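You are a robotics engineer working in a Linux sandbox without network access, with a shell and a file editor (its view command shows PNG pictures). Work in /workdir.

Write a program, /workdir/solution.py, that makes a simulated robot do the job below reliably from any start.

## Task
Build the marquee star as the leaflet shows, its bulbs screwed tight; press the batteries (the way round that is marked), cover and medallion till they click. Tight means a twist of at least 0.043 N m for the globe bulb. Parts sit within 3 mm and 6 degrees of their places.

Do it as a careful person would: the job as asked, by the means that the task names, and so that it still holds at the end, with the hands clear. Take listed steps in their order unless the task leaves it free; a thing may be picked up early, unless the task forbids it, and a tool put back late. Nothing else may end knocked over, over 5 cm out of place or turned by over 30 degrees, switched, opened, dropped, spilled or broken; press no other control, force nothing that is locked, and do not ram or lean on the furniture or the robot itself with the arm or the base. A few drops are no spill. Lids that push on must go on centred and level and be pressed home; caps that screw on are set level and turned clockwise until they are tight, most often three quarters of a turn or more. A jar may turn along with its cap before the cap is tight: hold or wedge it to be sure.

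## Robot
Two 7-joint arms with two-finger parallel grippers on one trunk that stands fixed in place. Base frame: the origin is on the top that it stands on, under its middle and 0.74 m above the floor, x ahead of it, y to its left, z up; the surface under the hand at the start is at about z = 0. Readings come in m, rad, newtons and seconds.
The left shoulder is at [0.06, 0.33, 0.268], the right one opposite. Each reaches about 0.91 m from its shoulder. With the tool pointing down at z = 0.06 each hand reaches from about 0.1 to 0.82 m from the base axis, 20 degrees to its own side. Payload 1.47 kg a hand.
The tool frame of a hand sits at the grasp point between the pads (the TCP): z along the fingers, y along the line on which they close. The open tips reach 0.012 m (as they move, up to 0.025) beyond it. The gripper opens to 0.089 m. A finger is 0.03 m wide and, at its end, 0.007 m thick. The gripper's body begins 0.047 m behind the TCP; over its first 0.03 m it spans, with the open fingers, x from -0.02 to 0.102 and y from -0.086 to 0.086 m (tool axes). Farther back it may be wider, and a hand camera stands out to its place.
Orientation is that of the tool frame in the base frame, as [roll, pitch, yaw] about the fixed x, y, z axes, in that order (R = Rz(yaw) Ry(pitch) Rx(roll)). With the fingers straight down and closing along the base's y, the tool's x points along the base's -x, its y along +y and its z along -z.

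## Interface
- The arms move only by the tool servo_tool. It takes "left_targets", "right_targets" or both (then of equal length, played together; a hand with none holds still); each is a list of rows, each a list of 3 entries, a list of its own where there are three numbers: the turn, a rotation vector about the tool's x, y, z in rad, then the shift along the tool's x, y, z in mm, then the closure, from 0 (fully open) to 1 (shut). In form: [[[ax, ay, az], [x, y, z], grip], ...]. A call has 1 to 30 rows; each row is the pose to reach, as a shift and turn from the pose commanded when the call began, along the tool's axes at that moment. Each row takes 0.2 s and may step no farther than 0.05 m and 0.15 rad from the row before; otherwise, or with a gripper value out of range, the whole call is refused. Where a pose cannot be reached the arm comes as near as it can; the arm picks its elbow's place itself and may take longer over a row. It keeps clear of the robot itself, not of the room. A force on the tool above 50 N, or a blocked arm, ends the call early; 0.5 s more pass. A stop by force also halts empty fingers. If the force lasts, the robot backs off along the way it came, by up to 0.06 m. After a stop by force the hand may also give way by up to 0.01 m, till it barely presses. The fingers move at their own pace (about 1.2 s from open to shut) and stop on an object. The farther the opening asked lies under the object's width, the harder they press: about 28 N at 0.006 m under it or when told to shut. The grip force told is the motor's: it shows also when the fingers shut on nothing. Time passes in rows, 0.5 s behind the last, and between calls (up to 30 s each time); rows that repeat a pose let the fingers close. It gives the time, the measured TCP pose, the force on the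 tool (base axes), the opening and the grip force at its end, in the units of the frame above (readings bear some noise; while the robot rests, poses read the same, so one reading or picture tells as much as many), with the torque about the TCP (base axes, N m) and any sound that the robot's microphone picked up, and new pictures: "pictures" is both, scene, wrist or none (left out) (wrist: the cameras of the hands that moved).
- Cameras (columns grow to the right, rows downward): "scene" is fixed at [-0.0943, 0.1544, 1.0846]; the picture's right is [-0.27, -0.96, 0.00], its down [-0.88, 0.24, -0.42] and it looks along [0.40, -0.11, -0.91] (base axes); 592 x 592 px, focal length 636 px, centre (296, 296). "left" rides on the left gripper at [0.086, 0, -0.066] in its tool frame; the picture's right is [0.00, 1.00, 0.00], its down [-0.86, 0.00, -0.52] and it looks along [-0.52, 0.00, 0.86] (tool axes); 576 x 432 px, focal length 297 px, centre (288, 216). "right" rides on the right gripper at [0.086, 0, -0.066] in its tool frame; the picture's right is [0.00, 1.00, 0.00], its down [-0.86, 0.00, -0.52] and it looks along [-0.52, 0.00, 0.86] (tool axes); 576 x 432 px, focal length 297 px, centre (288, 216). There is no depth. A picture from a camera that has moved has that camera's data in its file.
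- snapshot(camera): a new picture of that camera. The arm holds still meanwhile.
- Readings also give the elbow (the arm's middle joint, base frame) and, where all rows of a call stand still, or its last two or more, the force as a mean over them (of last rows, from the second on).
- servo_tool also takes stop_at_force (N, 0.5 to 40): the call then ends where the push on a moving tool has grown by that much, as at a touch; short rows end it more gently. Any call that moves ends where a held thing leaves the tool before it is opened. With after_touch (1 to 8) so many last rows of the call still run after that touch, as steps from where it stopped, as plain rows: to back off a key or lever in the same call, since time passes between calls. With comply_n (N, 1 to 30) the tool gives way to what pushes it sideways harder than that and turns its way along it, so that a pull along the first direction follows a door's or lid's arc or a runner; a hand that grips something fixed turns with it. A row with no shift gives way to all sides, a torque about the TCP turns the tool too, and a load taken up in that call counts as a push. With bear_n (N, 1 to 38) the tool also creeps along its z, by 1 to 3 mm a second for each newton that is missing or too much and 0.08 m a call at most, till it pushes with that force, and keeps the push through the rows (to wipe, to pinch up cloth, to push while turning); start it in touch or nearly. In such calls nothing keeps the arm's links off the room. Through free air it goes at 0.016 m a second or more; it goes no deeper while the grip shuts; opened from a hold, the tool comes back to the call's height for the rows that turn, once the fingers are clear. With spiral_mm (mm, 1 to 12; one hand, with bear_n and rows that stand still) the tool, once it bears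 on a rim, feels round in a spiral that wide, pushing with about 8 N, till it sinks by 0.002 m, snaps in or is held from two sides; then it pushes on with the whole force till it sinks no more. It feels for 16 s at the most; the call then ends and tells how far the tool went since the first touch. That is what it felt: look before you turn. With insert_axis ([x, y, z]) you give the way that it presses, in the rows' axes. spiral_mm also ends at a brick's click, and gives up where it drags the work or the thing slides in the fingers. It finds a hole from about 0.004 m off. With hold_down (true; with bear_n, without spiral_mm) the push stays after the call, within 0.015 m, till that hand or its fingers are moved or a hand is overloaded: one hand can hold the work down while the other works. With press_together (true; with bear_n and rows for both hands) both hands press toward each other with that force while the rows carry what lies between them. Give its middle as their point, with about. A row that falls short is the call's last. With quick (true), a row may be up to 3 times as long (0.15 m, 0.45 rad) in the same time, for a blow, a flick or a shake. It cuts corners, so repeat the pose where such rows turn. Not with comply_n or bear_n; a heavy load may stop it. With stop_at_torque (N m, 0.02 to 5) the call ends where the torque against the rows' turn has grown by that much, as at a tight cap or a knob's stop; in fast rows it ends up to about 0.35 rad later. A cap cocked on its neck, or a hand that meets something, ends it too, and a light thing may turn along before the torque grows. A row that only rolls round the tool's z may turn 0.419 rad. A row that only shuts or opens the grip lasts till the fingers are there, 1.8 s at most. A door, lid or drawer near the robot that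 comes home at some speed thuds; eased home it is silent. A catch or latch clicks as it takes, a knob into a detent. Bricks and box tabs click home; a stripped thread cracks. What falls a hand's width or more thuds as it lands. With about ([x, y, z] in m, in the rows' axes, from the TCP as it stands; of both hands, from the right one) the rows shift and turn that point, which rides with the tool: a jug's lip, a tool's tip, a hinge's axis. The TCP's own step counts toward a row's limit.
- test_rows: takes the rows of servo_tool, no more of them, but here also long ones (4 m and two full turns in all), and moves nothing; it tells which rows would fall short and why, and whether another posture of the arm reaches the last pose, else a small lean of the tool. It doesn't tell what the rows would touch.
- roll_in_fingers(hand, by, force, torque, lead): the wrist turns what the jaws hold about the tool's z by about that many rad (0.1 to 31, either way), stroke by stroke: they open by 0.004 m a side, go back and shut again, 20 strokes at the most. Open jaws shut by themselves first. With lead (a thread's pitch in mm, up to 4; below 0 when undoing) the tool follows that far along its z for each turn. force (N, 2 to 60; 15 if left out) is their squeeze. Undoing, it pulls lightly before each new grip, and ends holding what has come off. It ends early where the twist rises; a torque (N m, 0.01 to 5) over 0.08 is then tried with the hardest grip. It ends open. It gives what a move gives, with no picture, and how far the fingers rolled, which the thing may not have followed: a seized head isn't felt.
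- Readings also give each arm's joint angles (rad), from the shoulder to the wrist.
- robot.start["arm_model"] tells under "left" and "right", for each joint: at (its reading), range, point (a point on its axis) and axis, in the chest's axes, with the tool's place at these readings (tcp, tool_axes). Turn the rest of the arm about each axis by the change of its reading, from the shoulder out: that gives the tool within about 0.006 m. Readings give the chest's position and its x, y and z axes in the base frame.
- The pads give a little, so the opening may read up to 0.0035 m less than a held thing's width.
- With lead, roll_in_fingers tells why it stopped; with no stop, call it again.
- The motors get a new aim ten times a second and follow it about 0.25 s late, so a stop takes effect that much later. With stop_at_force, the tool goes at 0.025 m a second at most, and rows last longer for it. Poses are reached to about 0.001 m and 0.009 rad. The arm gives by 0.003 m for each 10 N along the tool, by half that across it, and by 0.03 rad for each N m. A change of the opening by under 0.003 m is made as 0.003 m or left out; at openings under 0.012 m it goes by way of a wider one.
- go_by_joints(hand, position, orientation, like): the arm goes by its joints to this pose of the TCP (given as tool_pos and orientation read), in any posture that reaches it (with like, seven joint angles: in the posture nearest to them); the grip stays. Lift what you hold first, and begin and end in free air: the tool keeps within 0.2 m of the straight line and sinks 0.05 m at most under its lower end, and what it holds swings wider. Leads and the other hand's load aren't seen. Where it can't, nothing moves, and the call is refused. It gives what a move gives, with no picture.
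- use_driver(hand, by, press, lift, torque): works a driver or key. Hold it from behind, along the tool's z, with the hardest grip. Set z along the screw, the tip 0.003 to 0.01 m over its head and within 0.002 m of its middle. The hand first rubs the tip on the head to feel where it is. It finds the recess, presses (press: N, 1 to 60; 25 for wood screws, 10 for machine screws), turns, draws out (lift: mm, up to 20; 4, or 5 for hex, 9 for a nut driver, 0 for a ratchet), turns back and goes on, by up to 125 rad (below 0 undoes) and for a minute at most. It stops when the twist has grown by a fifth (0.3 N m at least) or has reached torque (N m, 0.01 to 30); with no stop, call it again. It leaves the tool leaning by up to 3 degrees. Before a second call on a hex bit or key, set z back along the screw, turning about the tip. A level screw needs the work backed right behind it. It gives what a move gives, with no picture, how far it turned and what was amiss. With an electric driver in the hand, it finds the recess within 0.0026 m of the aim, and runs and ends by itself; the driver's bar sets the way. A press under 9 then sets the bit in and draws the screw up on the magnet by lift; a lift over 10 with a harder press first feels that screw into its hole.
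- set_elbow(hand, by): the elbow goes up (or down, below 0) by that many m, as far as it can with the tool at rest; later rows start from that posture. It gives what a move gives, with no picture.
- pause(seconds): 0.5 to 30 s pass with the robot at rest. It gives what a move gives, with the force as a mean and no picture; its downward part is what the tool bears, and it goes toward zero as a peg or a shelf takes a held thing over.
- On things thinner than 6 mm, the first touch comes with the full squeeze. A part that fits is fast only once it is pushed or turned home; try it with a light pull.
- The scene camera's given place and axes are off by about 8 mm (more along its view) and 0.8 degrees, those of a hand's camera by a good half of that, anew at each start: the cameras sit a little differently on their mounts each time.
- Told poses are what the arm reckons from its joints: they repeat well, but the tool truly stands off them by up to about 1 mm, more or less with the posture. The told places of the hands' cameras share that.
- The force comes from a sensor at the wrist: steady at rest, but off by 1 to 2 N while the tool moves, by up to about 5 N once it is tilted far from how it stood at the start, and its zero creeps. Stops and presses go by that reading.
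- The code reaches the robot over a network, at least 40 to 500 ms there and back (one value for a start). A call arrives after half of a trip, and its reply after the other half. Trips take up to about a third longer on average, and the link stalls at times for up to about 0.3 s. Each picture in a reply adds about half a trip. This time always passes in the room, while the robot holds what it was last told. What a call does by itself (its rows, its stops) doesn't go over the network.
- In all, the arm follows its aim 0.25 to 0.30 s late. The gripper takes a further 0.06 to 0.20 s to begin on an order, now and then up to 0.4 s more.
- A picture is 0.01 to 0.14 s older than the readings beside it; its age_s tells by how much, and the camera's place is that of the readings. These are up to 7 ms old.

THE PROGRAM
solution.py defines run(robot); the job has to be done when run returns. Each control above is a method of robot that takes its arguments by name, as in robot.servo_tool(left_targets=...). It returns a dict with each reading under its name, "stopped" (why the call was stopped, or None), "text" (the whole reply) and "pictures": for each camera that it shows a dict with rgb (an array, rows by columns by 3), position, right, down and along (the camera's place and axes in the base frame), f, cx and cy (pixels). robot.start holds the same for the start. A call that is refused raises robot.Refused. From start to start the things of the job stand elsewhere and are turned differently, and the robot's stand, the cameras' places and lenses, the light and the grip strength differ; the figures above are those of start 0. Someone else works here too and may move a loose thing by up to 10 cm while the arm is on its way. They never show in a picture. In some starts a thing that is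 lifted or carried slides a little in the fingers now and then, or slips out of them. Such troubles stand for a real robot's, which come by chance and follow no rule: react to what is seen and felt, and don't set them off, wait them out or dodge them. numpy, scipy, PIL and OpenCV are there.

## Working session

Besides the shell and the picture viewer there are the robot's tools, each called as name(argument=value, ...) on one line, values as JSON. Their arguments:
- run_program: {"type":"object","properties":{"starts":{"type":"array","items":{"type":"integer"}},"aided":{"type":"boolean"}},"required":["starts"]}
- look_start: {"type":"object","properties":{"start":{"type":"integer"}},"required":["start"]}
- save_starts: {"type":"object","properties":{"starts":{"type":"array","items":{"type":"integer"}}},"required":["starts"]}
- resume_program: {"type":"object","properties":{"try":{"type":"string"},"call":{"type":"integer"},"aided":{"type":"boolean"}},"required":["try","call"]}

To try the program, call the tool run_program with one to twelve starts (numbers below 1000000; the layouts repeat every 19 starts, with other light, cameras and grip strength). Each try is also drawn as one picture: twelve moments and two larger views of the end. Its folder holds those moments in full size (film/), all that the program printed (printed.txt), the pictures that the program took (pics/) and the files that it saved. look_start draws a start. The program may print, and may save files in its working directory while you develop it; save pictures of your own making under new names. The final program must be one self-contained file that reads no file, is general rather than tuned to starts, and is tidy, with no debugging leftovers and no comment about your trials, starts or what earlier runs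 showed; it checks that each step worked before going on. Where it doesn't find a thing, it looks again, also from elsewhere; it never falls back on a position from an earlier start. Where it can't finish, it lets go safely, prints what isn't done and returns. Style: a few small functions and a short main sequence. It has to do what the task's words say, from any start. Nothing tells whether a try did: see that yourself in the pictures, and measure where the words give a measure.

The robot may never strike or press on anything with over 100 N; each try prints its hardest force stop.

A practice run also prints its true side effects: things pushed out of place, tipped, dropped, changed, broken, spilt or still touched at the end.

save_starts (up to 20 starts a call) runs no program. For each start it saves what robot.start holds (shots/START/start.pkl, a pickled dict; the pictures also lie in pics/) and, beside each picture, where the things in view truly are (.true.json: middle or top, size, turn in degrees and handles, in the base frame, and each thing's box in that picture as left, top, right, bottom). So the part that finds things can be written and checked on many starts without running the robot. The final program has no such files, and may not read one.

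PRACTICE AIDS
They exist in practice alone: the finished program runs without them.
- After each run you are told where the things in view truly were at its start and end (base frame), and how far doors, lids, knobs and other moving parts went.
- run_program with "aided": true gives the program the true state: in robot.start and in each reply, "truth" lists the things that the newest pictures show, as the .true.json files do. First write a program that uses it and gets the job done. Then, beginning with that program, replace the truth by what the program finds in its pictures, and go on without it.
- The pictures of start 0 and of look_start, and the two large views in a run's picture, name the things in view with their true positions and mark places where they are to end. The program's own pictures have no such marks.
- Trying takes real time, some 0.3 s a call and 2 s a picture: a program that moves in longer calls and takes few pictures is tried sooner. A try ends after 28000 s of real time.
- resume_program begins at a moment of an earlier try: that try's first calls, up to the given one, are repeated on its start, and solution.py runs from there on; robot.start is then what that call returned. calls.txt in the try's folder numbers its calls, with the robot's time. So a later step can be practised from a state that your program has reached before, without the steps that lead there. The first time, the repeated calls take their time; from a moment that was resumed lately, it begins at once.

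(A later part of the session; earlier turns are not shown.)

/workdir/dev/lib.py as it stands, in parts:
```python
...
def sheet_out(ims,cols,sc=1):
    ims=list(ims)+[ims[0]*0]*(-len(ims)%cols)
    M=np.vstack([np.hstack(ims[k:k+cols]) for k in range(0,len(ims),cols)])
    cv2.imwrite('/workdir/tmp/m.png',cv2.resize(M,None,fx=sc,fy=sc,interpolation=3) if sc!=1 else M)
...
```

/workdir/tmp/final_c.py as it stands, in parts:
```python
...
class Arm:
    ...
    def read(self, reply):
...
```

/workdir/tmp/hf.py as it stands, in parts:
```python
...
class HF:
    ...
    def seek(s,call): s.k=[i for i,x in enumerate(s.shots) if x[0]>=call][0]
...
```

```bash
cd /workdir && cat tmp/hf.py; cat tmp/x1.py; cat dev/lib.py; cat tmp/sub.py; cat runs/026_start116/printed.txt | head -60; ls runs/026_start116 runs/026_start116/film; cat dev/hooks.py
```

```text
# loader for hook-free runs
exec(open('/workdir/dev/lib.py').read())
import re,os
from PIL import Image
class HF:
    class Refused(Exception): pass
    def __init__(s,run):
        n=int(run.split('start')[-1].strip('/'))
        s.start=pickle.load(open('/workdir/shots/%d/start.pkl'%n,'rb'))
        fs=sorted((int(os.path.basename(f).split('_')[0]),f) for f in glob.glob(run+'/pics/*.png') if '/000_' not in f)
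        calls=[(int(l.split()[0]),float(l.split()[1])) for l in open(run+'/calls.txt') if 'snapshot' in l]
        assert len(fs)==len(calls),(len(fs),len(calls))
        s.shots=[(c,t,f,json.load(open(f[:-4]+'.json'))) for (c,t),(k,f) in zip(calls,fs)]; s.k=0
    def seek(s,call): s.k=[i for i,x in enumerate(s.shots) if x[0]>=call][0]
    def side(s): return 'right' if 'right' in s.shots[s.k][2] else 'left'
    def far(s): return s.k<len(s.shots) and abs(s.shots[s.k][3]['position'][2]-0.5)<0.02
    def snapshot(s,camera):
        c,t,f,j=s.shots[s.k]; s.k+=1; assert camera in f
        p=dict(j,rgb=np.array(Image.open(f).convert('RGB')))
        cam=frame(j['position'],Rotation.from_matrix(np.array([j['right'],j['down'],j['along']]).T).as_rotvec())
        a=s.world.arms[camera=='right']; 
        if not hasattr(s,'c'):
            s.c={}
            for b in s.world.arms:
                q=s.start['pictures'][b.name]; c0=frame(q['position'],Rotation.from_matrix(np.array([q['right'],q['down'],q['along']]).T).as_rotvec()); s.c[b.name]=inv(b.pose)@c0
        a.pose=cam@inv(s.c[camera]); s.world.other(a).joints=PARKED.copy()
        jn,ok=a.chain.solve(a.pose[None],a.chain.seeds(a.pose[None],0,0)); a.joints=jn[0]
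        return {'pictures':{camera:p}}
travel=vantage=lambda *a,**k:None
def far_views(r,w,n=99):
    o=[]
    while r.far() and len(o)<n: o.append(w.look(w.arms[r.side()=='right']))
    return o
def prep(run):
    r=HF(run); w=World(r); r.world=w
    views=far_views(r,w); find_room(w,views); find_shell(w,views)
    for a in reversed(w.arms): calibrate(w,a)
    return r,w,views
def parts(w): return '; '.join(t.kind.name+' '+' '.join('%.0f'%x for x in show(t.pose)[[0,1,2,5]]) for t in w.things)
exec(open('/workdir/tmp/hf.py').read())
r,w,views=prep('runs/022_start74')
print(w.bounds)
for kind,n in NEEDED:
    if kind is COVER: 
        f=search(views,kind,w.places(kind),3); print([(show(p)[[0,1,2,5]],round(s,2),round(refine(views,kind,p,(.003,.003,.0007,.003,.003,.1),reaches=(12,8,5,3,2,2))[1],2)) for p,s in f])
print(find_parts(w,views),parts(w))
for k in (BATTERY,COVER,FACE):
    for s in SEATS[k]: w.shell.mount(k,s)
for s in SEATS[BULB][:4]: w.shell.mount(BULB,s)
w.shell.parts+= []
for call in (849,994,1147):
    r.seek(call); v=far_views(r,w); find_shell(w,v); print(len(v),find_parts(w,v),parts(w))
import glob,pickle,json,sys,time
for _f in sorted(glob.glob('/workdir/src/*.py')): exec(compile(open(_f).read(),_f,'exec'))
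exec(open('/workdir/dev/rec.py').read())
np.set_printoptions(precision=1,suppress=True,linewidth=170)
class FakeArm:
    def __init__(s,pose,width,mount=np.eye(4),doubt=0.001): s.pose=pose;s.width=width;s.mount=mount;s.doubt=doubt
def old(f,fix=None):
    d=pickle.load(open(f,'rb'));T=np.eye(4);T[:3,:3]=d['R'];T[:3,3]=d['p']
    v=View(d['pic'],FakeArm(T,d['w'],np.eye(4) if fix is None else frame(fix[:3],fix[3:6]),0.008 if fix is None else 0.001));v.rgb=d['pic']['rgb'];return v
PAL={'table':(0,90,0),'white':(255,255,255),'cream':(255,255,0),'wood':(160,100,60),'gold':(255,140,0),'dark':(255,0,255),'blue':(0,0,255),'red':(255,0,0)}
def classes(v):
    o=sum(v.colours[k][...,None]*np.array(c) for k,c in PAL.items())/np.maximum(1,sum(v.colours[k] for k in PAL))[...,None]
    return (o*(0.35+0.65*v.open[...,None])).astype(np.uint8)[...,::-1]
def overlay(v,items,sc=1,crop=None):
    im=cv2.resize((np.clip(v.image/2.6,0,1)**0.8*255).astype(np.uint8)[...,::-1],None,fx=sc,fy=sc,interpolation=cv2.INTER_CUBIC)
    for kind,pose in items:
        rel=inv(v.camera)@pose
        if kind.edges:
            P,E_,N=v.edges(kind,rel,2);px=v.pixels(apply(rel,P));good=abs(np.nan_to_num(((px-E_)*N).sum(1),nan=9))<1
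        else: px=v.pixels(apply(rel,kind.solid[::3,:3]));good=np.ones(len(px),bool)
        for p,g in zip(px,good): cv2.circle(im,tuple(((p.clip(-999,999)+.5)*sc-.5).round().astype(int)),1,(255,255,0) if g else (255,0,255),-1)
    if crop:
        c=((v.pixels(spot(inv(v.camera)@items[0][1]))+.5)*sc).astype(int).clip(0,(576*sc,432*sc));h=crop//2
        im=cv2.copyMakeBorder(im,h,h,h,h,0)[c[1]:c[1]+crop,c[0]:c[0]+crop]
    return im
def sheet_out(ims,cols,sc=1):
    ims=list(ims)+[ims[0]*0]*(-len(ims)%cols)
    M=np.vstack([np.hstack(ims[k:k+cols]) for k in range(0,len(ims),cols)])
    cv2.imwrite('/workdir/tmp/m.png',cv2.resize(M,None,fx=sc,fy=sc,interpolation=3) if sc!=1 else M)
def show(T): return np.r_[spot(T)*1000,np.degrees(Rotation.from_matrix(T[:3,:3]).as_euler('xyz'))]
def sub(f,a,b):
    f='/workdir/'+f
    s=open(f).read(); assert s.count(a)==1,(f,s.count(a),a); open(f,'w').write(s.replace(a,b))
def between_(f,a,b,new):
    f='/workdir/'+f
    s=open(f).read(); i=s.index(a); j=s.index(b,i) if b else len(s); open(f,'w').write(s[:i]+new+s[j:])
Setback: the right arm was stopped: stopped (right hand): the held thing left the tool; the commanded pose is now the measured one
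Setback: the cover has left the fingers
Setback: the shell is not where it was
Setback: the cover is not where it was
Setback: the cover is not where it was
Setback: the cover is not where it was
Setback: the cover is not where it was
Setback: the cover is not where it was
Not done: cover, face, bulb, bulb, bulb, bulb, bulb, medallion
runs/026_start116:
calls.txt
film
film.png
pics
printed.txt
solution.py

runs/026_start116/film:
00_0s.png
01_56s.png
02_133s.png
03_262s.png
04_445s.png
05_681s.png
06_936s.png
07_1153s.png
08_1429s.png
09_1956s.png
10_2406s.png
11_2891s.png
# dev only: logging
import os as _os, traceback as _tb
_src=open('/workdir/dev/lib.py').read()
exec(open('/workdir/dev/rec.py').read()); exec(_src[_src.index('np.set_print'):]); exec(open('/workdir/dev/replay.py').read())
_log=open('dev.txt','w'); _S={'truth':[],'n':0,'t':0,'pic':0}
def say(*a): print('%3d %4.0f'%(_S['n'],_S['t']),*a,file=_log,flush=True)
_print=print
class Rec2(Recorder):
    def __getattr__(s,name):
        f=Recorder.__getattr__(s,name)
        def call(**kw):
            try: r=f(**kw)
            except s.Refused as e:
                x=''
                if name=='go_by_joints' and 'w' in _S:
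                    w=_S['w']; a=w.arms[kw['hand']=='right']; q=np.linspace(a.joints,kw['like'],15); ob=w.obstacles(a); T=a.chain.forward(q)[0]; rb=ob[ob[:,4]>0]*(1,1,1,1,0); th=ob[ob[:,4]==0]; nb=np.array([[0,0,-1,1.]])
                    x='%s load %s room %.0f %.0f self %.0f %.0f q %s -> %s'%(a.name,bool(a.load),1e3*link_clearance(a,q,th,w.bounds).min(),1e3*hand_clearance(T,a.width,th,w.bounds).min(),1e3*link_clearance(a,q,rb,nb).min(),1e3*hand_clearance(T,a.width,rb,nb).min(),a.joints,np.array(kw['like']))
                say('REFUSED',name,x or str(e)[:300]); raise
            _S['n']=s.n; _S['t']=r.get('time',_S['t'])
            if name=='snapshot': _S['truth']=r.get('truth',[]); _S['pic']=s.n
            elif name=='test_rows':
                if 'short' in r['text']: say('SHORT',r['text'][:160])
            else:
                h=kw.get('hand') or ('left' if 'left_targets' in kw else 'right'); heard=[l for l in r['text'].split('\n') if l.startswith('heard')]
                if r['stopped'] or heard or 'bear_n' in kw and (kw['bear_n']>3 or r[h+'_wrist_torque'][2]>0.07):
                    say('   ',h[0],{k:v for k,v in kw.items() if k.startswith(('stop','bear'))} or name,'z %.1f w %.1f'%(r[h+'_tool_pos'][2]*1000,r[h+'_gripper_width']*1000),'F',*r[h+'_wrist_force'],'Tz',r[h+'_wrist_torque'][2],'q7 %.2f'%r[h+'_joint angles'][6],(r['stopped'] or '').replace('stopped in ','')[:75],*heard)
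            return r
        return call
def _wrap(name,after=None,before=None):
    f=globals()[name]
    def g(*a,**k):
        b=before(*a,**k) if before else None
        try: r=f(*a,**k)
        except Setback as e:
            if not getattr(e,'told',0): e.told=1; say('SETBACK in',name,':',e)
            raise
        if after: after(r,b,*a,**k)
        return r
    globals()[name]=g
_fe=fit_edges
def fit_edges(*a,**k):
    r=_fe(*a,**k); _S['sup']=r[1]; return r
def _pic(tag,view,kind,pose): cv2.imwrite('v%03d_%s.jpg'%(_S['pic'],tag),overlay(view,[(kind,pose)],2))
def _sup(view,kind,pose): return _fe([view],kind,lambda c:[inv(view.camera)@pose],[1],(2,))[1]
def _rec(r,b,w,th,v):
    _pic(th.kind.name,v,th.kind,th.pose); say('  see',th.kind.name,r,'sup %.2f'%_sup(v,th.kind,th.pose),show(th.pose),'moved %.1f'%(1000*apart(b,th.pose)),'err',fmt(err(_S['truth'],th.kind,th.pose)))
_wrap('recognise',_rec,lambda w,th,v:th.pose)
def _mh(r,b,arm,v):
    k=arm.load.kind; _pic('held',v,k,arm.load.pose); d=nudge_of(b,arm.hold)
    say('  hold',k.name,'sup %.2f'%_sup(v,k,arm.load.pose),'change',d,'err',fmt(err(_S['truth'],k,arm.load.pose)))
def nudge_of(a,b): return np.r_[(spot(b)-spot(a))*1000,np.degrees(rotvec(b@inv(a)))]
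_wrap('measure_hold',_mh,lambda arm,v:arm.hold)
_wrap('choose',lambda r,b,w,th,s,lim:say('choose','%.1f'%lim,th.kind.name,show(th.pose)[:3],r and (r[0].name,'tilt %.0f'%np.degrees(slant(r[1]))),'%.1fs'%(_tm.process_time()-b)),lambda *a:_tm.process_time())
_wrap('lower',lambda r,b,arm,pose:say('  lower: over seat %.1f'%(r*1000),'off',nudge_of(pose,arm.load.pose),'aim-pose',b),lambda arm,pose:nudge_of(arm.pose,arm.aim))
_wrap('feel_in',lambda r,b,arm:say('  feel_in sank %.1f'%(r*1000),[l[:150] for l in arm.reply['text'].split('\n') if not l.startswith(('time','left','right','chest'))]))
_wrap('find_room',None,lambda w,v:_S.update(w=w))
_wrap('close_on',lambda r,b,w,arm,th,g:say('  gripped' if r else '  NO GRIP','w %.1f'%(arm.width*1000)))
_wrap('calibrate',lambda r,b,w,arm:say('calibrated',arm.name,'%.2f'%_S['sup'],show(w.shell.pose)))
_wrap('find_parts',lambda r,b,w,v:say('parts',r,'; '.join(t.kind.name+' '+' '.join('%.0f'%x for x in spot(t.pose)*1000) for t in w.things)))
_wrap('travel',lambda r,b,w,a,p,k:r or say('NO TRAVEL',a.name,show(k),len(a.barred)))
_wrap('mount',lambda r,b,w,p,s:say('MOUNTED',p.kind.name))
for _n in ('survey','clear_hands','shift_one','stand_bulb','inspect','put_away',*(f.__name__ for f in STEPS.values())):
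    _wrap(_n,None,lambda *a,_n=_n:say('==',_n))
STEPS={k:globals()[f.__name__] for k,f in STEPS.items()}
_run=run
def run(robot):
    r=Rec2(robot)
    try: _run(r)
    except Exception: say('CRASH',_tb.format_exc()); _print('CRASH')
    say('END real %.0f cpu %.0f'%(_tm.time()-r.t0,_tm.process_time()))
ATTEMPTS=3
```

```bash
cd /workdir && sed -n 120,320p runs/026_start116/calls.txt | cut -c1-150
```

```text
120 231.4 s go_by_joints
121 234.0 s go_by_joints
122 236.7 s go_by_joints
123 238.9 s go_by_joints
124 240.2 s go_by_joints
125 240.7 s test_rows
126 241.1 s snapshot
127 243.7 s servo_tool
128 246.7 s go_by_joints
129 249.2 s go_by_joints
130 251.5 s go_by_joints
131 254.8 s go_by_joints
132 258.1 s go_by_joints
133 259.5 s go_by_joints
134 260.0 s test_rows
135 260.4 s snapshot
136 262.1 s go_by_joints
137 262.5 s test_rows
138 263.6 s servo_tool
139 266.8 s servo_tool
140 267.2 s snapshot
141 269.9 s servo_tool
142 271.6 s servo_tool
143 273.3 s servo_tool
144 277.4 s go_by_joints
145 279.7 s servo_tool
146 281.9 s go_by_joints
147 284.6 s go_by_joints
148 288.2 s go_by_joints
149 288.7 s test_rows
150 289.2 s snapshot
151 291.1 s go_by_joints
152 291.6 s test_rows
153 292.0 s snapshot
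154 294.0 s go_by_joints
155 294.4 s test_rows
156 294.9 s snapshot
157 300.2 s go_by_joints
158 300.7 s test_rows
159 301.1 s snapshot
160 304.5 s go_by_joints
161 304.9 s test_rows
162 305.3 s snapshot
163 312.9 s go_by_joints
164 313.4 s test_rows
165 313.9 s snapshot
166 317.2 s go_by_joints
167 317.6 s test_rows
168 318.1 s snapshot
169 320.8 s go_by_joints
170 322.8 s go_by_joints
171 323.3 s test_rows
172 323.7 s snapshot
173 325.6 s servo_tool
174 327.6 s go_by_joints
175 329.7 s go_by_joints
176 330.1 s test_rows
177 330.6 s snapshot
178 332.6 s go_by_joints
179 333.1 s test_rows
180 333.5 s snapshot
181 335.3 s go_by_joints
182 335.7 s test_rows
183 336.2 s snapshot
184 341.6 s go_by_joints
185 342.0 s test_rows
186 342.4 s snapshot
187 345.7 s go_by_joints
188 346.2 s test_rows
189 346.6 s snapshot
190 354.3 s go_by_joints
191 354.7 s test_rows
192 355.1 s snapshot
193 357.7 s go_by_joints
194 358.1 s test_rows
195 358.5 s snapshot
196 362.0 s go_by_joints
197 364.1 s go_by_joints
198 364.6 s test_rows
199 365.0 s snapshot
200 367.0 s go_by_joints
201 367.4 s test_rows
202 367.8 s snapshot
203 369.7 s go_by_joints
204 370.1 s test_rows
205 370.5 s snapshot
206 375.9 s go_by_joints
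207 376.4 s test_rows
208 376.9 s snapshot
209 380.3 s go_by_joints
210 380.7 s test_rows
211 381.1 s snapshot
212 388.6 s go_by_joints
213 389.0 s test_rows
214 389.5 s snapshot
215 392.9 s go_by_joints
216 393.4 s test_rows
217 393.8 s snapshot
218 421.2 s go_by_joints
219 421.6 s test_rows
220 422.1 s snapshot
221 425.0 s go_by_joints
222 425.5 s test_rows
223 425.9 s snapshot
224 432.7 s go_by_joints
225 433.2 s test_rows
226 433.7 s snapshot
227 437.0 s go_by_joints
228 437.4 s test_rows
229 437.8 s snapshot
230 439.9 s go_by_joints
231 440.4 s test_rows
232 440.8 s snapshot
233 444.9 s go_by_joints
234 445.4 s test_rows
235 445.8 s snapshot
236 452.2 s go_by_joints
237 452.6 s test_rows
238 453.1 s snapshot
239 456.9 s go_by_joints
240 460.6 s go_by_joints
241 463.6 s go_by_joints
242 465.1 s go_by_joints
243 465.5 s test_rows
244 466.0 s snapshot
245 468.2 s go_by_joints
246 468.6 s test_rows
247 469.0 s snapshot
248 475.5 s go_by_joints
249 476.0 s test_rows
250 476.4 s snapshot
251 480.4 s go_by_joints
252 480.8 s test_rows
253 481.2 s snapshot
254 483.8 s go_by_joints
255 486.3 s go_by_joints
256 489.6 s go_by_joints
257 491.9 s go_by_joints
258 493.2 s go_by_joints
259 493.8 s test_rows
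260 494.2 s snapshot
261 498.2 s go_by_joints
262 498.6 s test_rows
263 499.0 s snapshot
264 501.0 s servo_tool
265 503.2 s go_by_joints
266 505.8 s go_by_joints
267 508.4 s go_by_joints
268 511.5 s go_by_joints
269 513.2 s go_by_joints
270 513.6 s test_rows
271 514.1 s snapshot
272 516.3 s go_by_joints
273 516.8 s test_rows
274 517.2 s snapshot
275 520.9 s servo_tool
276 524.1 s go_by_joints
277 526.8 s go_by_joints
278 530.8 s go_by_joints
279 531.4 s test_rows
280 531.8 s snapshot
281 533.4 s go_by_joints
282 533.9 s test_rows
283 535.2 s servo_tool
284 538.1 s servo_tool
285 538.6 s snapshot
286 540.7 s servo_tool
287 542.3 s servo_tool
288 544.1 s servo_tool
289 547.1 s go_by_joints
290 547.6 s test_rows
291 548.1 s snapshot
292 550.8 s snapshot
293 552.8 s go_by_joints
294 553.2 s test_rows
295 553.8 s snapshot
296 559.6 s go_by_joints
297 560.1 s test_rows
298 560.6 s snapshot
299 566.0 s go_by_joints
300 566.5 s test_rows
301 567.0 s snapshot
302 571.3 s go_by_joints
303 571.8 s test_rows
304 574.6 s servo_tool
305 576.8 s servo_tool
306 578.4 s servo_tool
307 581.3 s go_by_joints
308 584.2 s go_by_joints
309 586.9 s go_by_joints
310 587.3 s test_rows
311 587.7 s snapshot
312 589.7 s go_by_joints
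313 590.1 s test_rows
314 590.6 s snapshot
315 592.6 s go_by_joints
316 593.1 s test_rows
317 593.5 s snapshot
318 598.9 s go_by_joints
319 599.3 s test_rows
320 599.7 s snapshot
```

View /workdir/runs/026_start116/film.png

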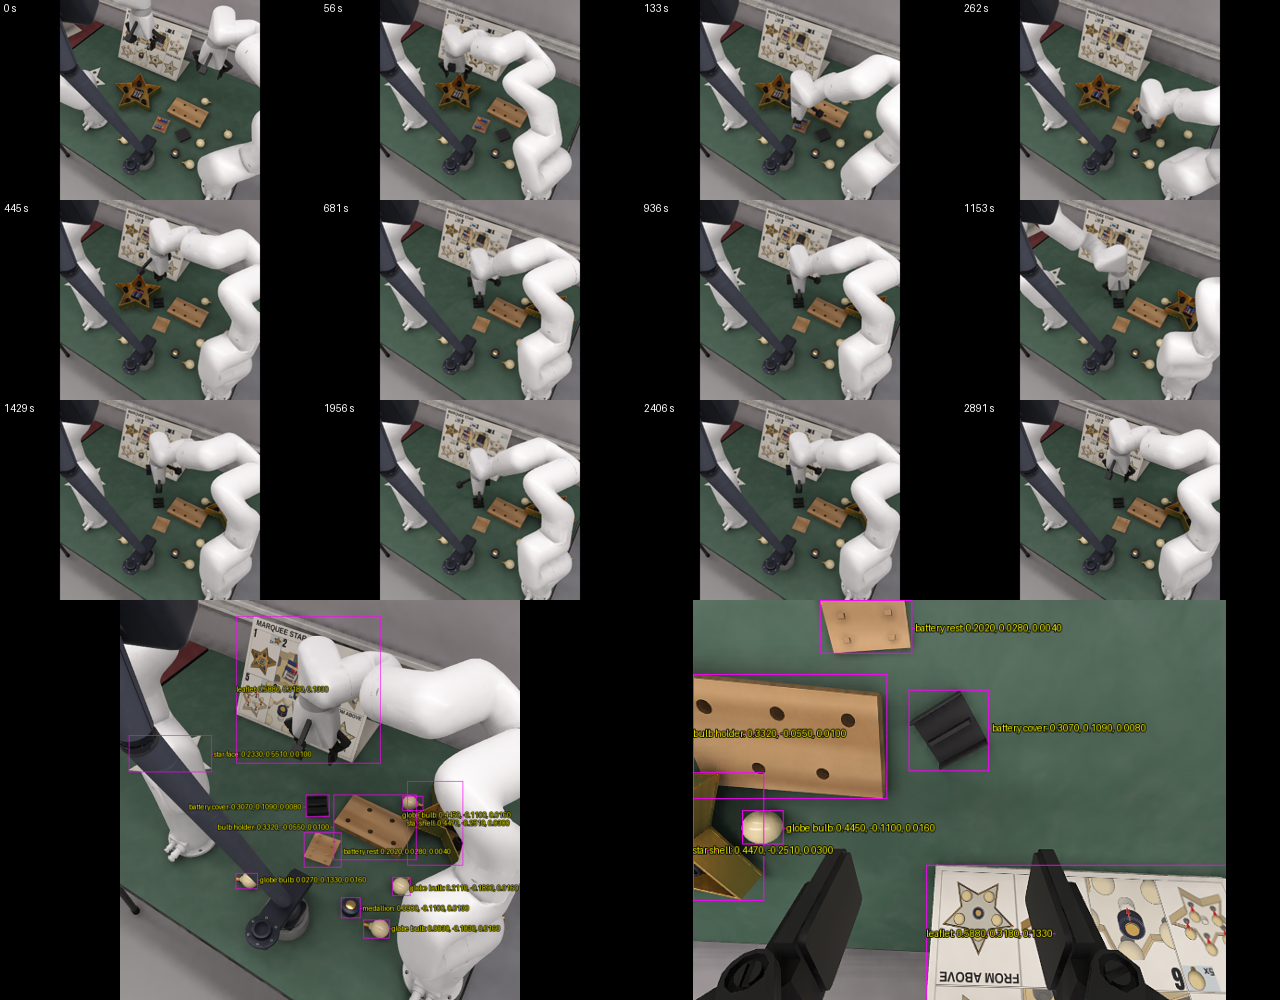

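```bash
cd /workdir && export OMP_NUM_THREADS=1 OPENBLAS_NUM_THREADS=1 && cat > tmp/y1.py <<'E'
exec(open('/workdir/tmp/hf.py').read())
r=HF('runs/026_start116')
ims=[]
for c in (140,247,263,271,274,280,285,291,292,295,298,301):
    r.seek(c); cc,t,f,j=r.shots[r.k]
    im=cv2.imread(f); cv2.putText(im,'%d %.0fs'%(cc,t),(5,20),0,.7,(0,255,255),2); ims.append(im); print(cc,f,np.round(j['position'],3))
sheet_out(ims,3,0.8)
E
python tmp/y1.py
```

```text
140 runs/026_start116/pics/168_right.png [ 0.3 -0.1  0.1]
247 runs/026_start116/pics/284_left.png [0.4 0.2 0.2]
263 runs/026_start116/pics/301_right.png [0.3 0.2 0.1]
271 runs/026_start116/pics/309_left.png [0.4 0.  0.1]
274 runs/026_start116/pics/312_left.png [0.4 0.  0.2]
280 runs/026_start116/pics/319_right.png [0.3 0.1 0.2]
285 runs/026_start116/pics/324_right.png [0.3 0.2 0.1]
291 runs/026_start116/pics/330_right.png [0.4 0.3 0.2]
292 runs/026_start116/pics/331_right.png [0.4 0.3 0.2]
295 runs/026_start116/pics/335_right.png [0.4 0.3 0.2]
298 runs/026_start116/pics/338_right.png [0.2 0.3 0.3]
301 runs/026_start116/pics/341_right.png [0.3 0.2 0.3]
```

View /workdir/tmp/m.png

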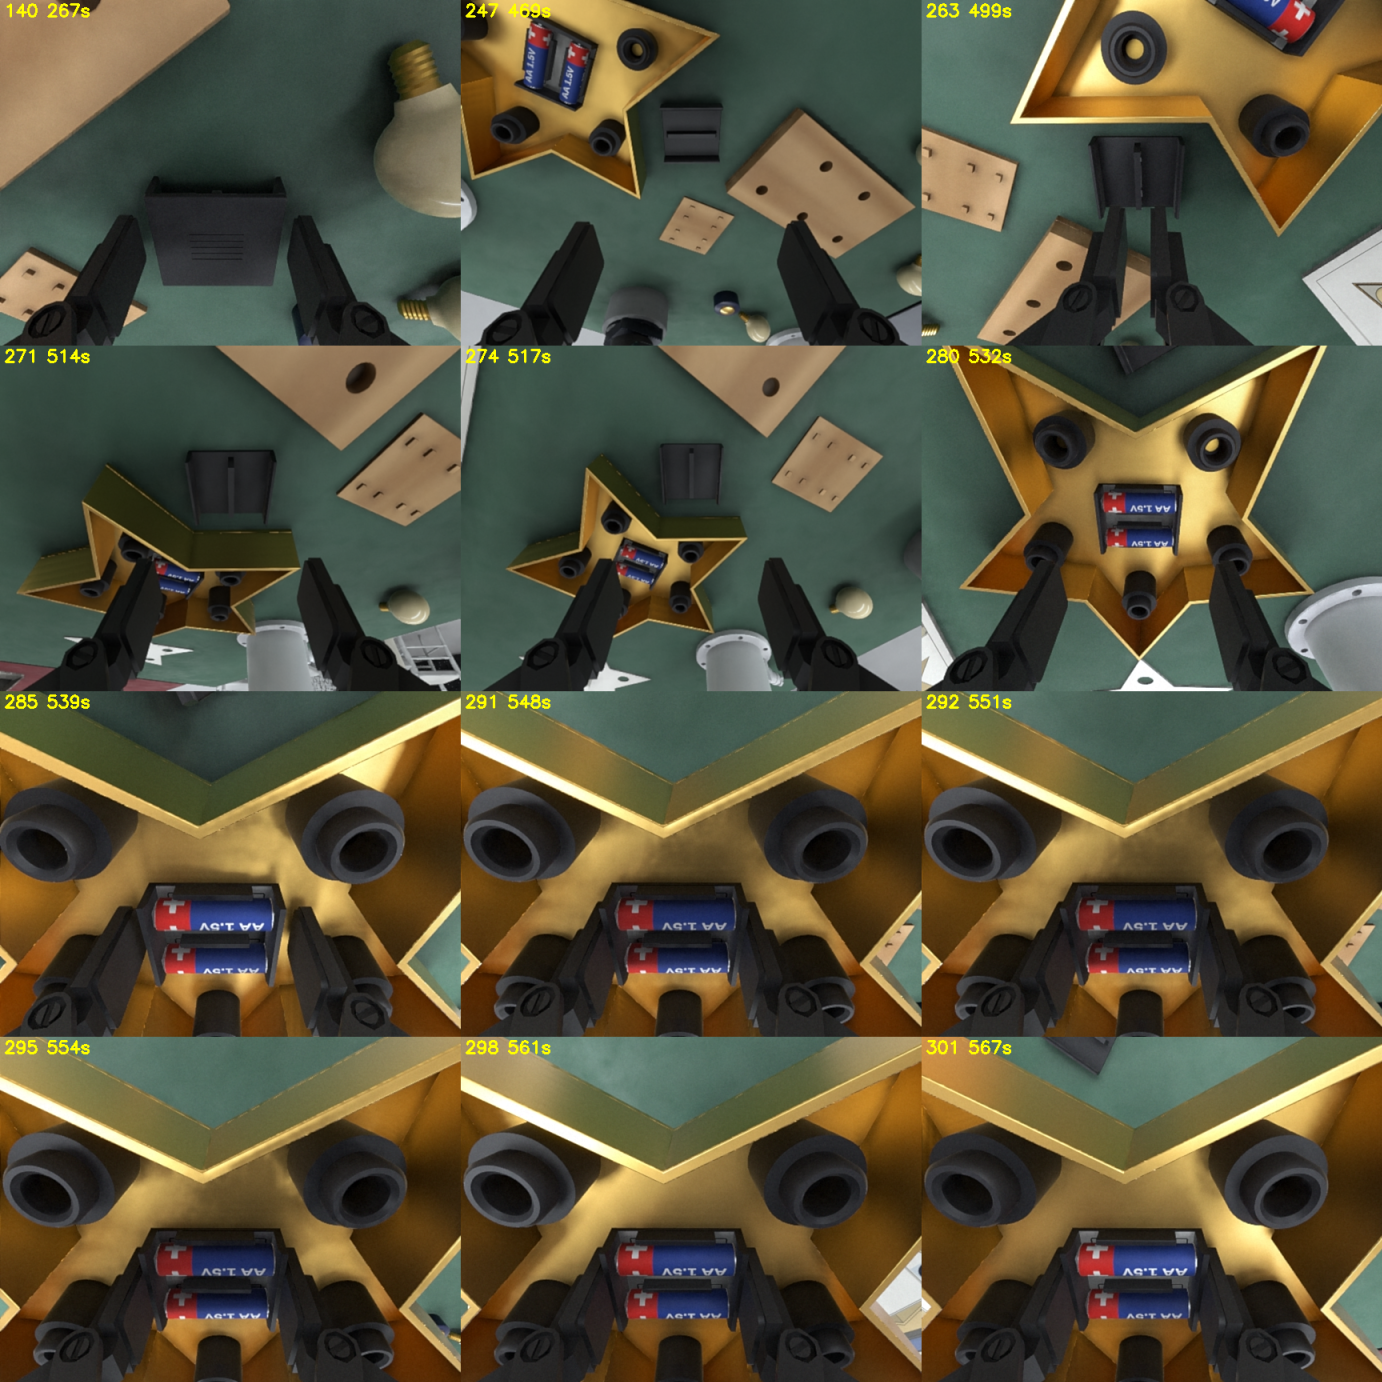

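```bash
cd /workdir && ls runs | wc -l && for d in runs/0{09,1?,2?}_*; do if [ -f $d/printed.txt ]; then s=$(grep -h "Setback" $d/printed.txt | cut -c1-95 | uniq -c | head -4 | tr '\n' '|'); n=$(grep -h "Not done" $d/printed.txt | cut -c1-50); [ -n "$s" ] && echo "$d $s $n"; fi; done; ls runs | cut -c1-3 | uniq -c | tr '\n' ' '
```

```text
126
runs/010_start0       1 Setback: the right hand did not get there: None|      7 Setback: the cover does not keep its place| Not done: cover, face, bulb, bulb, bulb, bulb, bul
runs/011_start0       1 Setback: the left hand did not get there: None|      1 Setback: the bulb does not go into its place| Not done: bulb, bulb, bulb, bulb, medallion
runs/011_start2       1 Setback: missed the face|      1 Setback: it found no way there; nothing moved| Not done: bulb, bulb, medallion
runs/011_start4       1 Setback: the cover does not go into its place|      1 Setback: the right hand did not get there: None| Not done: bulb, bulb, bulb, bulb, bulb, medallion
runs/011_start6       1 Setback: the left hand did not get there: stopped in row 2 (left hand): the force on the tool c|      1 Setback: the bulb is not in its socket| Not done: bulb, bulb, bulb, bulb, bulb, medallion
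runs/013_start0       1 Setback: can't line the bulb up|      1 Setback: the bulb is not where it was| Not done: bulb, bulb, bulb, bulb, bulb, medallion
runs/013_start1       1 Setback: can't line the battery up|      1 Setback: the right arm can't get there|      1 Setback: can't line the bulb up|      1 Setback: the right hand did not get there: stopped in row 8 (right hand): the force on the tool| 
runs/013_start2       1 Setback: can't line the bulb up|      1 Setback: the shell is not where it was|      1     raise Setback(f"the {self.name} hand did not get there: {stopped}")|      1 <run_path>.Setback: the right hand did not get there: stopped in row 4 (right hand): the force | 
runs/013_start3       1 Setback: the cover does not go into its place|      1 Setback: can't make out the face in the fingers|      1 Setback: the right arm can't get there|      1     raise Setback(f"the {arm.name} arm can't get there")| 
runs/013_start4       2 Setback: the right arm can't get there|      1     raise Setback(f"the {arm.name} arm can't get there")|      1 <run_path>.Setback: the right arm can't get there| 
runs/013_start5       2 Setback: no hand can take the cover| Not done: cover, face, bulb, bulb, bulb, bulb, bul
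runs/013_start6       1 Setback: can't line the bulb up|      1 Setback: the right arm can't get there|      1     raise Setback(f"the {self.name} hand did not get there: {stopped}")|      1 <run_path>.Setback: the right hand did not get there: stopped in row 4 (right hand): the force | 
runs/013_start7       2 Setback: no hand can take the cover| Not done: cover, face, bulb, bulb, bulb, bulb, bul
runs/014_start10       3 Setback: can't get a grip on the medallion| Not done: medallion
runs/014_start2       2 Setback: can't get a grip on the bulb|      1 Setback: can't get a grip on the medallion|      1 Setback: the medallion did not click|      1 Setback: can't get a grip on the medallion| Not done: medallion
runs/014_start9       1 Setback: can't get a grip on the bulb|      2 Setback: the right hand did not get there: None| Not done: bulb, medallion
runs/015_start0       3 Setback: no hand can take the bulb| Not done: bulb, medallion
runs/015_start1       1 Setback: no hand can take the bulb|      1 Setback: no hand can take the bulb to its place|      1 Setback: can't get a grip on the bulb| Not done: bulb, medallion
runs/015_start11       1 Setback: the right arm can't get there|      1 Setback: can't get a grip on the bulb|      1 Setback: the right hand did not get there: stopped in row 1 (right hand): the arm was blocked (|      1 Setback: the holder is not where it was| Not done: bulb, medallion
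runs/015_start12       3 Setback: no hand can take the battery| Not done: battery, cover, face, bulb, bulb, bulb, 
runs/015_start13       1 Setback: can't get a grip on the bulb|      1 Setback: the holder is not where it was|      1 Setback: the bulb has left the fingers| Not done: bulb, medallion
runs/015_start14       3 Setback: can't get a grip on the bulb| Not done: bulb, medallion
runs/015_start15       1 Setback: the bulb does not go into its place|      1 Setback: the holder is not where it was|      1 Setback: the bulb has left the fingers|      1 Setback: the holder is not where it was| Not done: bulb, medallion
runs/015_start4       3 Setback: no hand can take the bulb| Not done: bulb, medallion
runs/016_start16       1 Setback: the cover does not go into its place|      1 Setback: the medallion did not click|      2 Setback: can't get a grip on the medallion| Not done: medallion
runs/016_start18       1 Setback: the cover does not go into its place|      1 Setback: can't line the bulb up| Not done: nothing
runs/016_start20       1 Setback: the left hand did not get there: stopped in row 4 (left hand): the held thing left the| Not done: nothing
runs/016_start23       1 Setback: the right arm can't get there| Not done: nothing
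runs/016_start30       1 Setback: the left hand did not get there: stopped in row 3 (left hand): the held thing left the| Not done: nothing
runs/016_start31       1 Setback: the left arm was stopped: stopped in row 29 (left hand): the force on the tool passed |      1 Setback: the medallion did not click|      2 Setback: can't get a grip on the medallion| Not done: medallion
runs/016_start33       1 Setback: can't get a grip on the bulb|      1 Setback: the bulb does not screw in tight| Not done: nothing
runs/016_start34       1 Setback: the right arm was stopped: stopped (right hand): the arm was blocked (hand on somethin|      2 Setback: the right arm was stopped: stopped (right hand): the arm was blocked; the commanded po| Not done: bulb, bulb, medallion
runs/019_start37       1 Setback: the right arm can't get there|      2 Setback: can't get the right arm out of the way| Not done: bulb, medallion
runs/019_start41       3 Setback: no hand can take the face| Not done: face, bulb, bulb, bulb, bulb, bulb, meda
runs/019_start42       1 Setback: the right arm can't get there|      1 Setback: row 1 steps farther than a row can; nothing moved|      1 Setback: the left arm can't get there| Not done: nothing
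runs/019_start49       1 Setback: the right arm can't get there| Not done: nothing
runs/020_start42       1     raise Setback(f"the {self.name} hand did not get there: {self.reply['stopped']}")|      1 <run_path>.Setback: the left hand did not get there: stopped in row 3 (left hand): the held thi| 
runs/020_start53       1     raise Setback(f"can't make out the {kind.name} in the fingers")|      1 <run_path>.Setback: can't make out the medallion in the fingers| 
runs/021_start56       1 Setback: the cover does not go into its place| Not done: nothing
runs/021_start59       1 Setback: the left arm can't get there| Not done: nothing
runs/021_start65       2 Setback: the bulb does not go into its place| Not done: nothing
runs/021_start72       1 Setback: the left arm can't get there| Not done: nothing
runs/022_start74       1 Setback: can't get a look at the cover|      8 Setback: no hand can take the bulb to its place| Not done: bulb, medallion
runs/022_start75       1 Setback: the left arm can't get there| Not done: nothing
runs/022_start91       1 Setback: the left arm can't get there| Not done: nothing
runs/025_start102       1 Setback: the right arm can't get there| Not done: nothing
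runs/025_start99       1 Setback: the battery is not where it was| Not done: nothing
runs/026_start110       1 Setback: can't get the left arm out of the way| Not done: nothing
runs/026_start116       1 Setback: the right arm was stopped: stopped (right hand): the held thing left the tool; the com|      1 Setback: the cover has left the fingers|      1 Setback: the shell is not where it was|      5 Setback: the cover is not where it was| Not done: cover, face, bulb, bulb, bulb, bulb, bul
runs/026_start117       8 Setback: no hand can take the face to its place| Not done: face, bulb, bulb, bulb, bulb, bulb, meda
      1 002       1 003       1 004       1 005       1 006       1 007       3 008      10 009       1 010       4 011       1 012       8 013       4 014      12 015      12 016       1 017       1 018      12 019       3 020      12 021      12 022      12 025      12 026 
```

```bash
cd /workdir && cat tmp/lay.py; cat tmp/dry.py; python tmp/lay.py 2>&1 | head -40
```

```text
exec(open('/workdir/dev/lib.py').read())
KINDS={k.name:k for k in (LEAFLET,SHELL,FACE,HOLDER,REST,BATTERY,COVER,MEDALLION,BULB)}
def load(n,robot=None):
    d=pickle.load(open('/workdir/lay/%d.pkl'%n,'rb'))
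    class R: start=d['start']
    if robot: R=robot(d['start'])
    w=World(R); w.table,w.bounds,w.covered=d['table'],d['bounds'],d['covered']
    from scipy.spatial import HalfspaceIntersection
    P=HalfspaceIntersection(w.table,np.array([.35,0.])).intersections; b=w.bounds[1,:2] if w.bounds[1,0]>-0.5 else w.bounds[2,:2]
    fence(w,np.c_[P,0*P[:,0]],turn(z=np.arctan2(b[1],b[0]))[:3,:3])
    if __import__('os').environ.get('NOB'): w.beside=w.beside[:0]
    w.things=[Thing(KINDS[k],p) for k,p in d['things']]; w.shell=w.things[1]
    for a in w.arms: a.doubt=0.001
    return w
def plan_view(w,centre,half=0.16,size=480,hands=()):
    im=np.full((size,size,3),255,np.uint8); sc=size/2/half
    px=lambda p:(int(size/2-(p[1]-centre[1])*sc),int(size/2-(p[0]-centre[0])*sc))
    for b in np.vstack([POST[POST[:,2]<.2],*(a.pedestal for a in w.arms)]): cv2.circle(im,px(b),max(1,int(b[3]*sc)),(200,200,200),1)
    for t in w.things:
        for b in t.solid():
            if b[2]<0.12: cv2.circle(im,px(b),max(1,int(b[3]*sc)),(0,0,255) if t.kind is BULB else (120,60,0),1)
    for T,op in hands:
        for box in corners(hand_boxes(op)):
            cv2.polylines(im,[cv2.convexHull(np.array([px(p) for p in apply(T,box)]))],True,(0,160,0),1)
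    return im
# kinematic dry run: planning only
exec(open('/workdir/tmp/lay.py').read())
import traceback
class Fake:
    class Refused(Exception): pass
    def __init__(s,start):
        s.start=start; s.state=dict(start); s.ch={n:Arm(s,n).chain for n in('left','right')}; s.n=0; s.width=None; s.turned=0; s.notes=[]
    def put(s,n,T,q,text=''):
        s.n+=1; s.state=dict(s.state); s.state[n+'_tool_pos']=list(spot(T)); s.state[n+'_orientation']=list(Rotation.from_matrix(T[:3,:3]).as_euler('xyz')); s.state[n+'_joint angles']=list(q); s.state['stopped']=None; s.state['text']=text
        return s.state
    def go_by_joints(s,hand,position,orientation,like): return s.put(hand,frame(position,Rotation.from_euler('xyz',orientation).as_rotvec()),like)
    def test_rows(s,**kw): return {'text':'ok'}
    def servo_tool(s,**kw):
        n='left' if 'left_targets' in kw else 'right'; rows=kw[n+'_targets']
        T0=frame(s.state[n+'_tool_pos'],Rotation.from_euler('xyz',s.state[n+'_orientation']).as_rotvec()); q=np.array([s.state[n+'_joint angles']]); text=''
        T=T0@frame(np.array(rows[-1][1])/1000,rows[-1][0])
        if kw.get('bear_n')==3: s.turned+=rows[-1][0][2]; T=shift(z=-0.00036*rows[-1][0][2])@T
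        q,ok=s.ch[n].solve(T[None],q)
        if not ok[0]: s.notes.append('IK?')
        st=s.put(n,T,q[0]); op=0.0887*(1-rows[-1][2]); st[n+'_gripper_width']=s.width if op<0.001 and s.width else op
        st[n+'_wrist_torque']=[0,0,0.2*(s.turned>19.6)]; st['heard']='snap' if kw.get('bear_n',0)>5 else ''
        return st
def wrap(name,before=None,after=None):
    f=globals()[name]
    def g(*a,**k):
        if before: before(*a,**k)
        r=f(*a,**k)
        if after: after(r,*a,**k)
        return r
    globals()[name]=g
World.look=lambda s,arm:None
def recognise(w,th,v): return True
open_ends=lambda *a:1
def lower(arm,pose):
    arm.move(pose@inv(arm.hold)); arm.load.pose=arm.pose@arm.hold; return 0.0
def note(x): W.robot.notes.append(x)
def _co(w,arm,th,g): w.robot.width=th.kind.width; w.robot.turned=0
wrap('close_on',_co,lambda r,w,arm,th,g:note('%s%s%.0f%s[%.1f+%.1f]'%(th.kind.name[:2].upper(),arm.name[0],np.degrees(slant(g)),'*'*(_op[0]<th.kind.width+.012),*_op[1:])))
_op=[0,0,0]
def _ch(r,w,th,seats,*a):
    if r:
        arm,g,op=r; _op[:]=op,rate(w,arm,g[None],op,[th],approach(g)[None])[0],seat_costs(w,arm,th,seats@inv(th.pose)@g).min()
wrap('choose',None,_ch)
def _rel(arm):
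    note('>%.0f'%np.degrees(slant(arm.pose))); th=arm.load
    if th.kind is BULB and not standing(th): note('@%.0f,%.0f'%tuple(spot(th.pose)[:2]*100))
    if th.kind is BULB and not standing(th) and th.pose[2,2]<0: th.pose=pointing(spot(th.pose)*(1,1,0)+(0,0,.0185),unit(np.append(unit(th.pose[:2,2]),-0.23)))
wrap('release',_rel)
_dt=detours
def detours(*a):
    yield from _dt(*a)
wrap('shift_one',lambda *a:note('SHIFT%.1f'%a[-1])); wrap('turn_back',lambda *a:note('.'))
def _nt(r,w,arm,pose,working):
    if r: return
    c,q=postures(w,arm,working[None]); q2,ok=arm.chain.solve(pose[None],q)
    x=''
    if np.isfinite(c[0]) and ok[0]:
        best=[0]
        x='%s->%s ends %s best %.1f'%(arm.joints,q2[0],way_clearance(w,arm,np.array([arm.joints,q2[0]]))*1000,best[0]*1000)
    note('NT(%s %s %s)'%(arm.name[0],(spot(pose)*1000).round(),x) if VERB else 'NT%.1f+%.1f'%tuple(_op[1:]))
VERB='-v' in sys.argv
if VERB: sys.argv.remove('-v')
wrap('travel',None,_nt)
wrap('mount',None,lambda r,*a:note('|'))
def survey(w,st): pass
def jiggle(w,rng):
    for th in w.things[2:]:
        if th.kind in (HOLDER,REST,BATTERY) or standing(th) or rng.random()<0.4: continue
        for _ in range(50):
            a=rng.uniform(0,6.28); P=shift(*rng.uniform(.03,.1)*np.array([np.cos(a),np.sin(a)]))@th.pose
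            if th.kind is BULB: P=pointing(spot(P),apply(turn(z=rng.uniform(0,6.28)),P[None,:3,2])[0])
            S=Thing(th.kind,P).solid(); O=np.vstack([POST,*(a.pedestal for a in w.arms),*(o.solid() for o in w.things if o is not th)]); O=O[O[:,2]<0.11]
            if (cdist(S[:,:2],O[:,:2])-S[:,3:]-O[:,3]).min()>0.007 and (S[:,:2]@w.table[:,:2].T+w.table[:,2]).max()<-0.02: th.pose=P; break
for arg in sys.argv[1:]:
    n,_,seed=arg.partition(':'); t=time.process_time(); W=w=load(int(n),Fake)
    if seed: jiggle(w,np.random.default_rng(int(seed)))
    if __import__('os').environ.get('UP'):
        rng=np.random.default_rng(int(n))
        for th in w.all(BULB)[:3]:
            if not standing(th): th.pose=pointing(spot(th.pose),unit(np.append(rng.normal(size=2)*0.3,1)))
    if __import__('os').environ.get('POST'):
        rng=np.random.default_rng(int(n)); B=w.all(BULB); th=B[0]
        for b in B[1:]: w.things.remove(b)
        for k in (BATTERY,COVER,FACE):
            w.things=[t for t in w.things if t.kind is not k]
            for s_ in SEATS[k]: w.shell.mount(k,s_)
        for s_ in SEATS[BULB][:4]: w.shell.mount(BULB,s_)
        for _ in range(500):
            P=pointing((rng.uniform(.04,.14),rng.uniform(-.12,.12),.0185),unit(np.append(unit(rng.normal(size=2)),-.23)))
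            S=Thing(BULB,P).solid(); O=np.vstack([POST,*(a.pedestal for a in w.arms),*(o.solid() for o in w.things if o is not th)]); O=O[O[:,2]<0.11]
            if (cdist(S[:,:2],O[:,:2])-S[:,3:]-O[:,3]).min()>0.007: th.pose=P; break
        note(str(show(P)[[0,1,5]].round()))
    try:
        for arm in w.arms: arm.move(shift(z=max(0,0.36-spot(arm.pose)[2]))@arm.pose)
        for kind in still_to_do(w): STEPS[kind](w)
        res='OK'
    except Setback as e: res='FAIL %s %s'%(e,[(t.kind.name,show(t.pose).round().tolist()) for t in w.all(kind)]); pickle.dump(([(t.kind.name,t.pose) for t in w.things],w.shell.parts and [(k.name,p) for k,p in w.shell.parts]),open('/workdir/tmp/fail_%s.pkl'%arg.replace(':','_'),'wb'))
    except Exception: res='CRASH '+traceback.format_exc()
    import re
    print(arg,res,'%.0fs'%(time.process_time()-t),w.robot.n,re.sub(r'(\. )+',lambda m:'.%d '%(len(m[0])//2),' '.join(w.robot.notes)+' '),flush=True)
```

```bash
cd /workdir && for d in runs/0{13,14,15,16,19,20,25}_*; do [ -f $d/dev.txt ] && grep -H -B4 -m2 "held thing left\|has left the fingers" $d/dev.txt | cut -c1-210; done | head -90
```

```text
runs/015_start13/dev.txt-998 1815 SETBACK in stand_bulb : the holder is not where it was
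runs/015_start13/dev.txt-998 1815 == clear_hands
runs/015_start13/dev.txt-998 1815 == put_away
runs/015_start13/dev.txt-998 1815 == stand_bulb
runs/015_start13/dev.txt:999 1824     r go_by_joints z 151.1 w 10.8 F 0.6 -0.3 -0.5 Tz 0.01 q7 -1.88 stopped (right hand): the held thing left the tool; the commanded pose is n
runs/015_start13/dev.txt:999 1824 SETBACK in travel : the right arm was stopped: stopped (right hand): the held thing left the tool; the commanded pose is now the measured one
runs/015_start15/dev.txt-1015 1913   see holder False sup 0.03 [324.7 -51.1   0.    0.    0.  100.7] moved 0.0 err 127/-1/140
runs/015_start15/dev.txt-1019 1922   hold bulb sup 0.76 change [ 1.6  2.   3.6 -0.1 -1.   0. ] err 3/-3/-85/-25
runs/015_start15/dev.txt-1019 1922   see holder False sup 0.00 [324.7 -51.1   0.    0.    0.  100.7] moved 0.0 err 128/-1/140
runs/015_start15/dev.txt-1019 1922 SETBACK in stand_bulb : the holder is not where it was
runs/015_start15/dev.txt:1021 1929     l go_by_joints z 199.2 w 0.4 F 1.1 0.1 -1.1 Tz -0.05 q7 -2.38 stopped (left hand): the held thing left the tool; the commanded pose is no heard: thud
runs/015_start15/dev.txt:1021 1929 SETBACK in travel : the left arm was stopped: stopped (left hand): the held thing left the tool; the commanded pose is now the measured one
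runs/016_start20/dev.txt- 63  112   see battery True sup 0.92 [ 217.5 -354.1   11.     0.     0.   -88. ] moved 2.8 err 1/0/0
runs/016_start20/dev.txt- 63  112 choose battery [ 217.5 -354.1   11. ] ('left', 'tilt 14') 0.7s
runs/016_start20/dev.txt- 68  119   see battery True sup 0.88 [ 217.4 -354.5   11.     0.     0.   -87.9] moved 0.4 err 1/0/0
runs/016_start20/dev.txt- 69  122   gripped w 14.1
runs/016_start20/dev.txt: 70  124     l {'stop_at_force': 8} z 46.7 w 0.0 F 0.4 0.1 0.0 Tz -0.02 q7 -0.26 row 4 (left hand): the held thing left the tool; the commanded pose is now 
runs/016_start20/dev.txt: 70  124 SETBACK in fit_battery : the left hand did not get there: stopped in row 4 (left hand): the held thing left the tool; the commanded pose is now the measured one
runs/016_start30/dev.txt-167  266   see face True sup 1.00 [228.  537.2   0.    0.    0.   41.8] moved 0.9 err 1/-1/-0
runs/016_start30/dev.txt-167  266 choose face [228.  537.2   0. ] ('left', 'tilt 0') 0.6s
runs/016_start30/dev.txt-172  272   see face True sup 1.00 [228.1 537.1   0.    0.    0.   41.7] moved 0.2 err 1/-1/-0
runs/016_start30/dev.txt-173  274   gripped w 26.0
runs/016_start30/dev.txt:175  276     l servo_tool z 100.0 w 0.0 F -0.1 0.2 0.0 Tz 0.01 q7 -1.72 row 3 (left hand): the held thing left the tool; the commanded pose is now 
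runs/016_start30/dev.txt:175  276 SETBACK in fit_face : the left hand did not get there: stopped in row 3 (left hand): the held thing left the tool; the commanded pose is now the measured one
```

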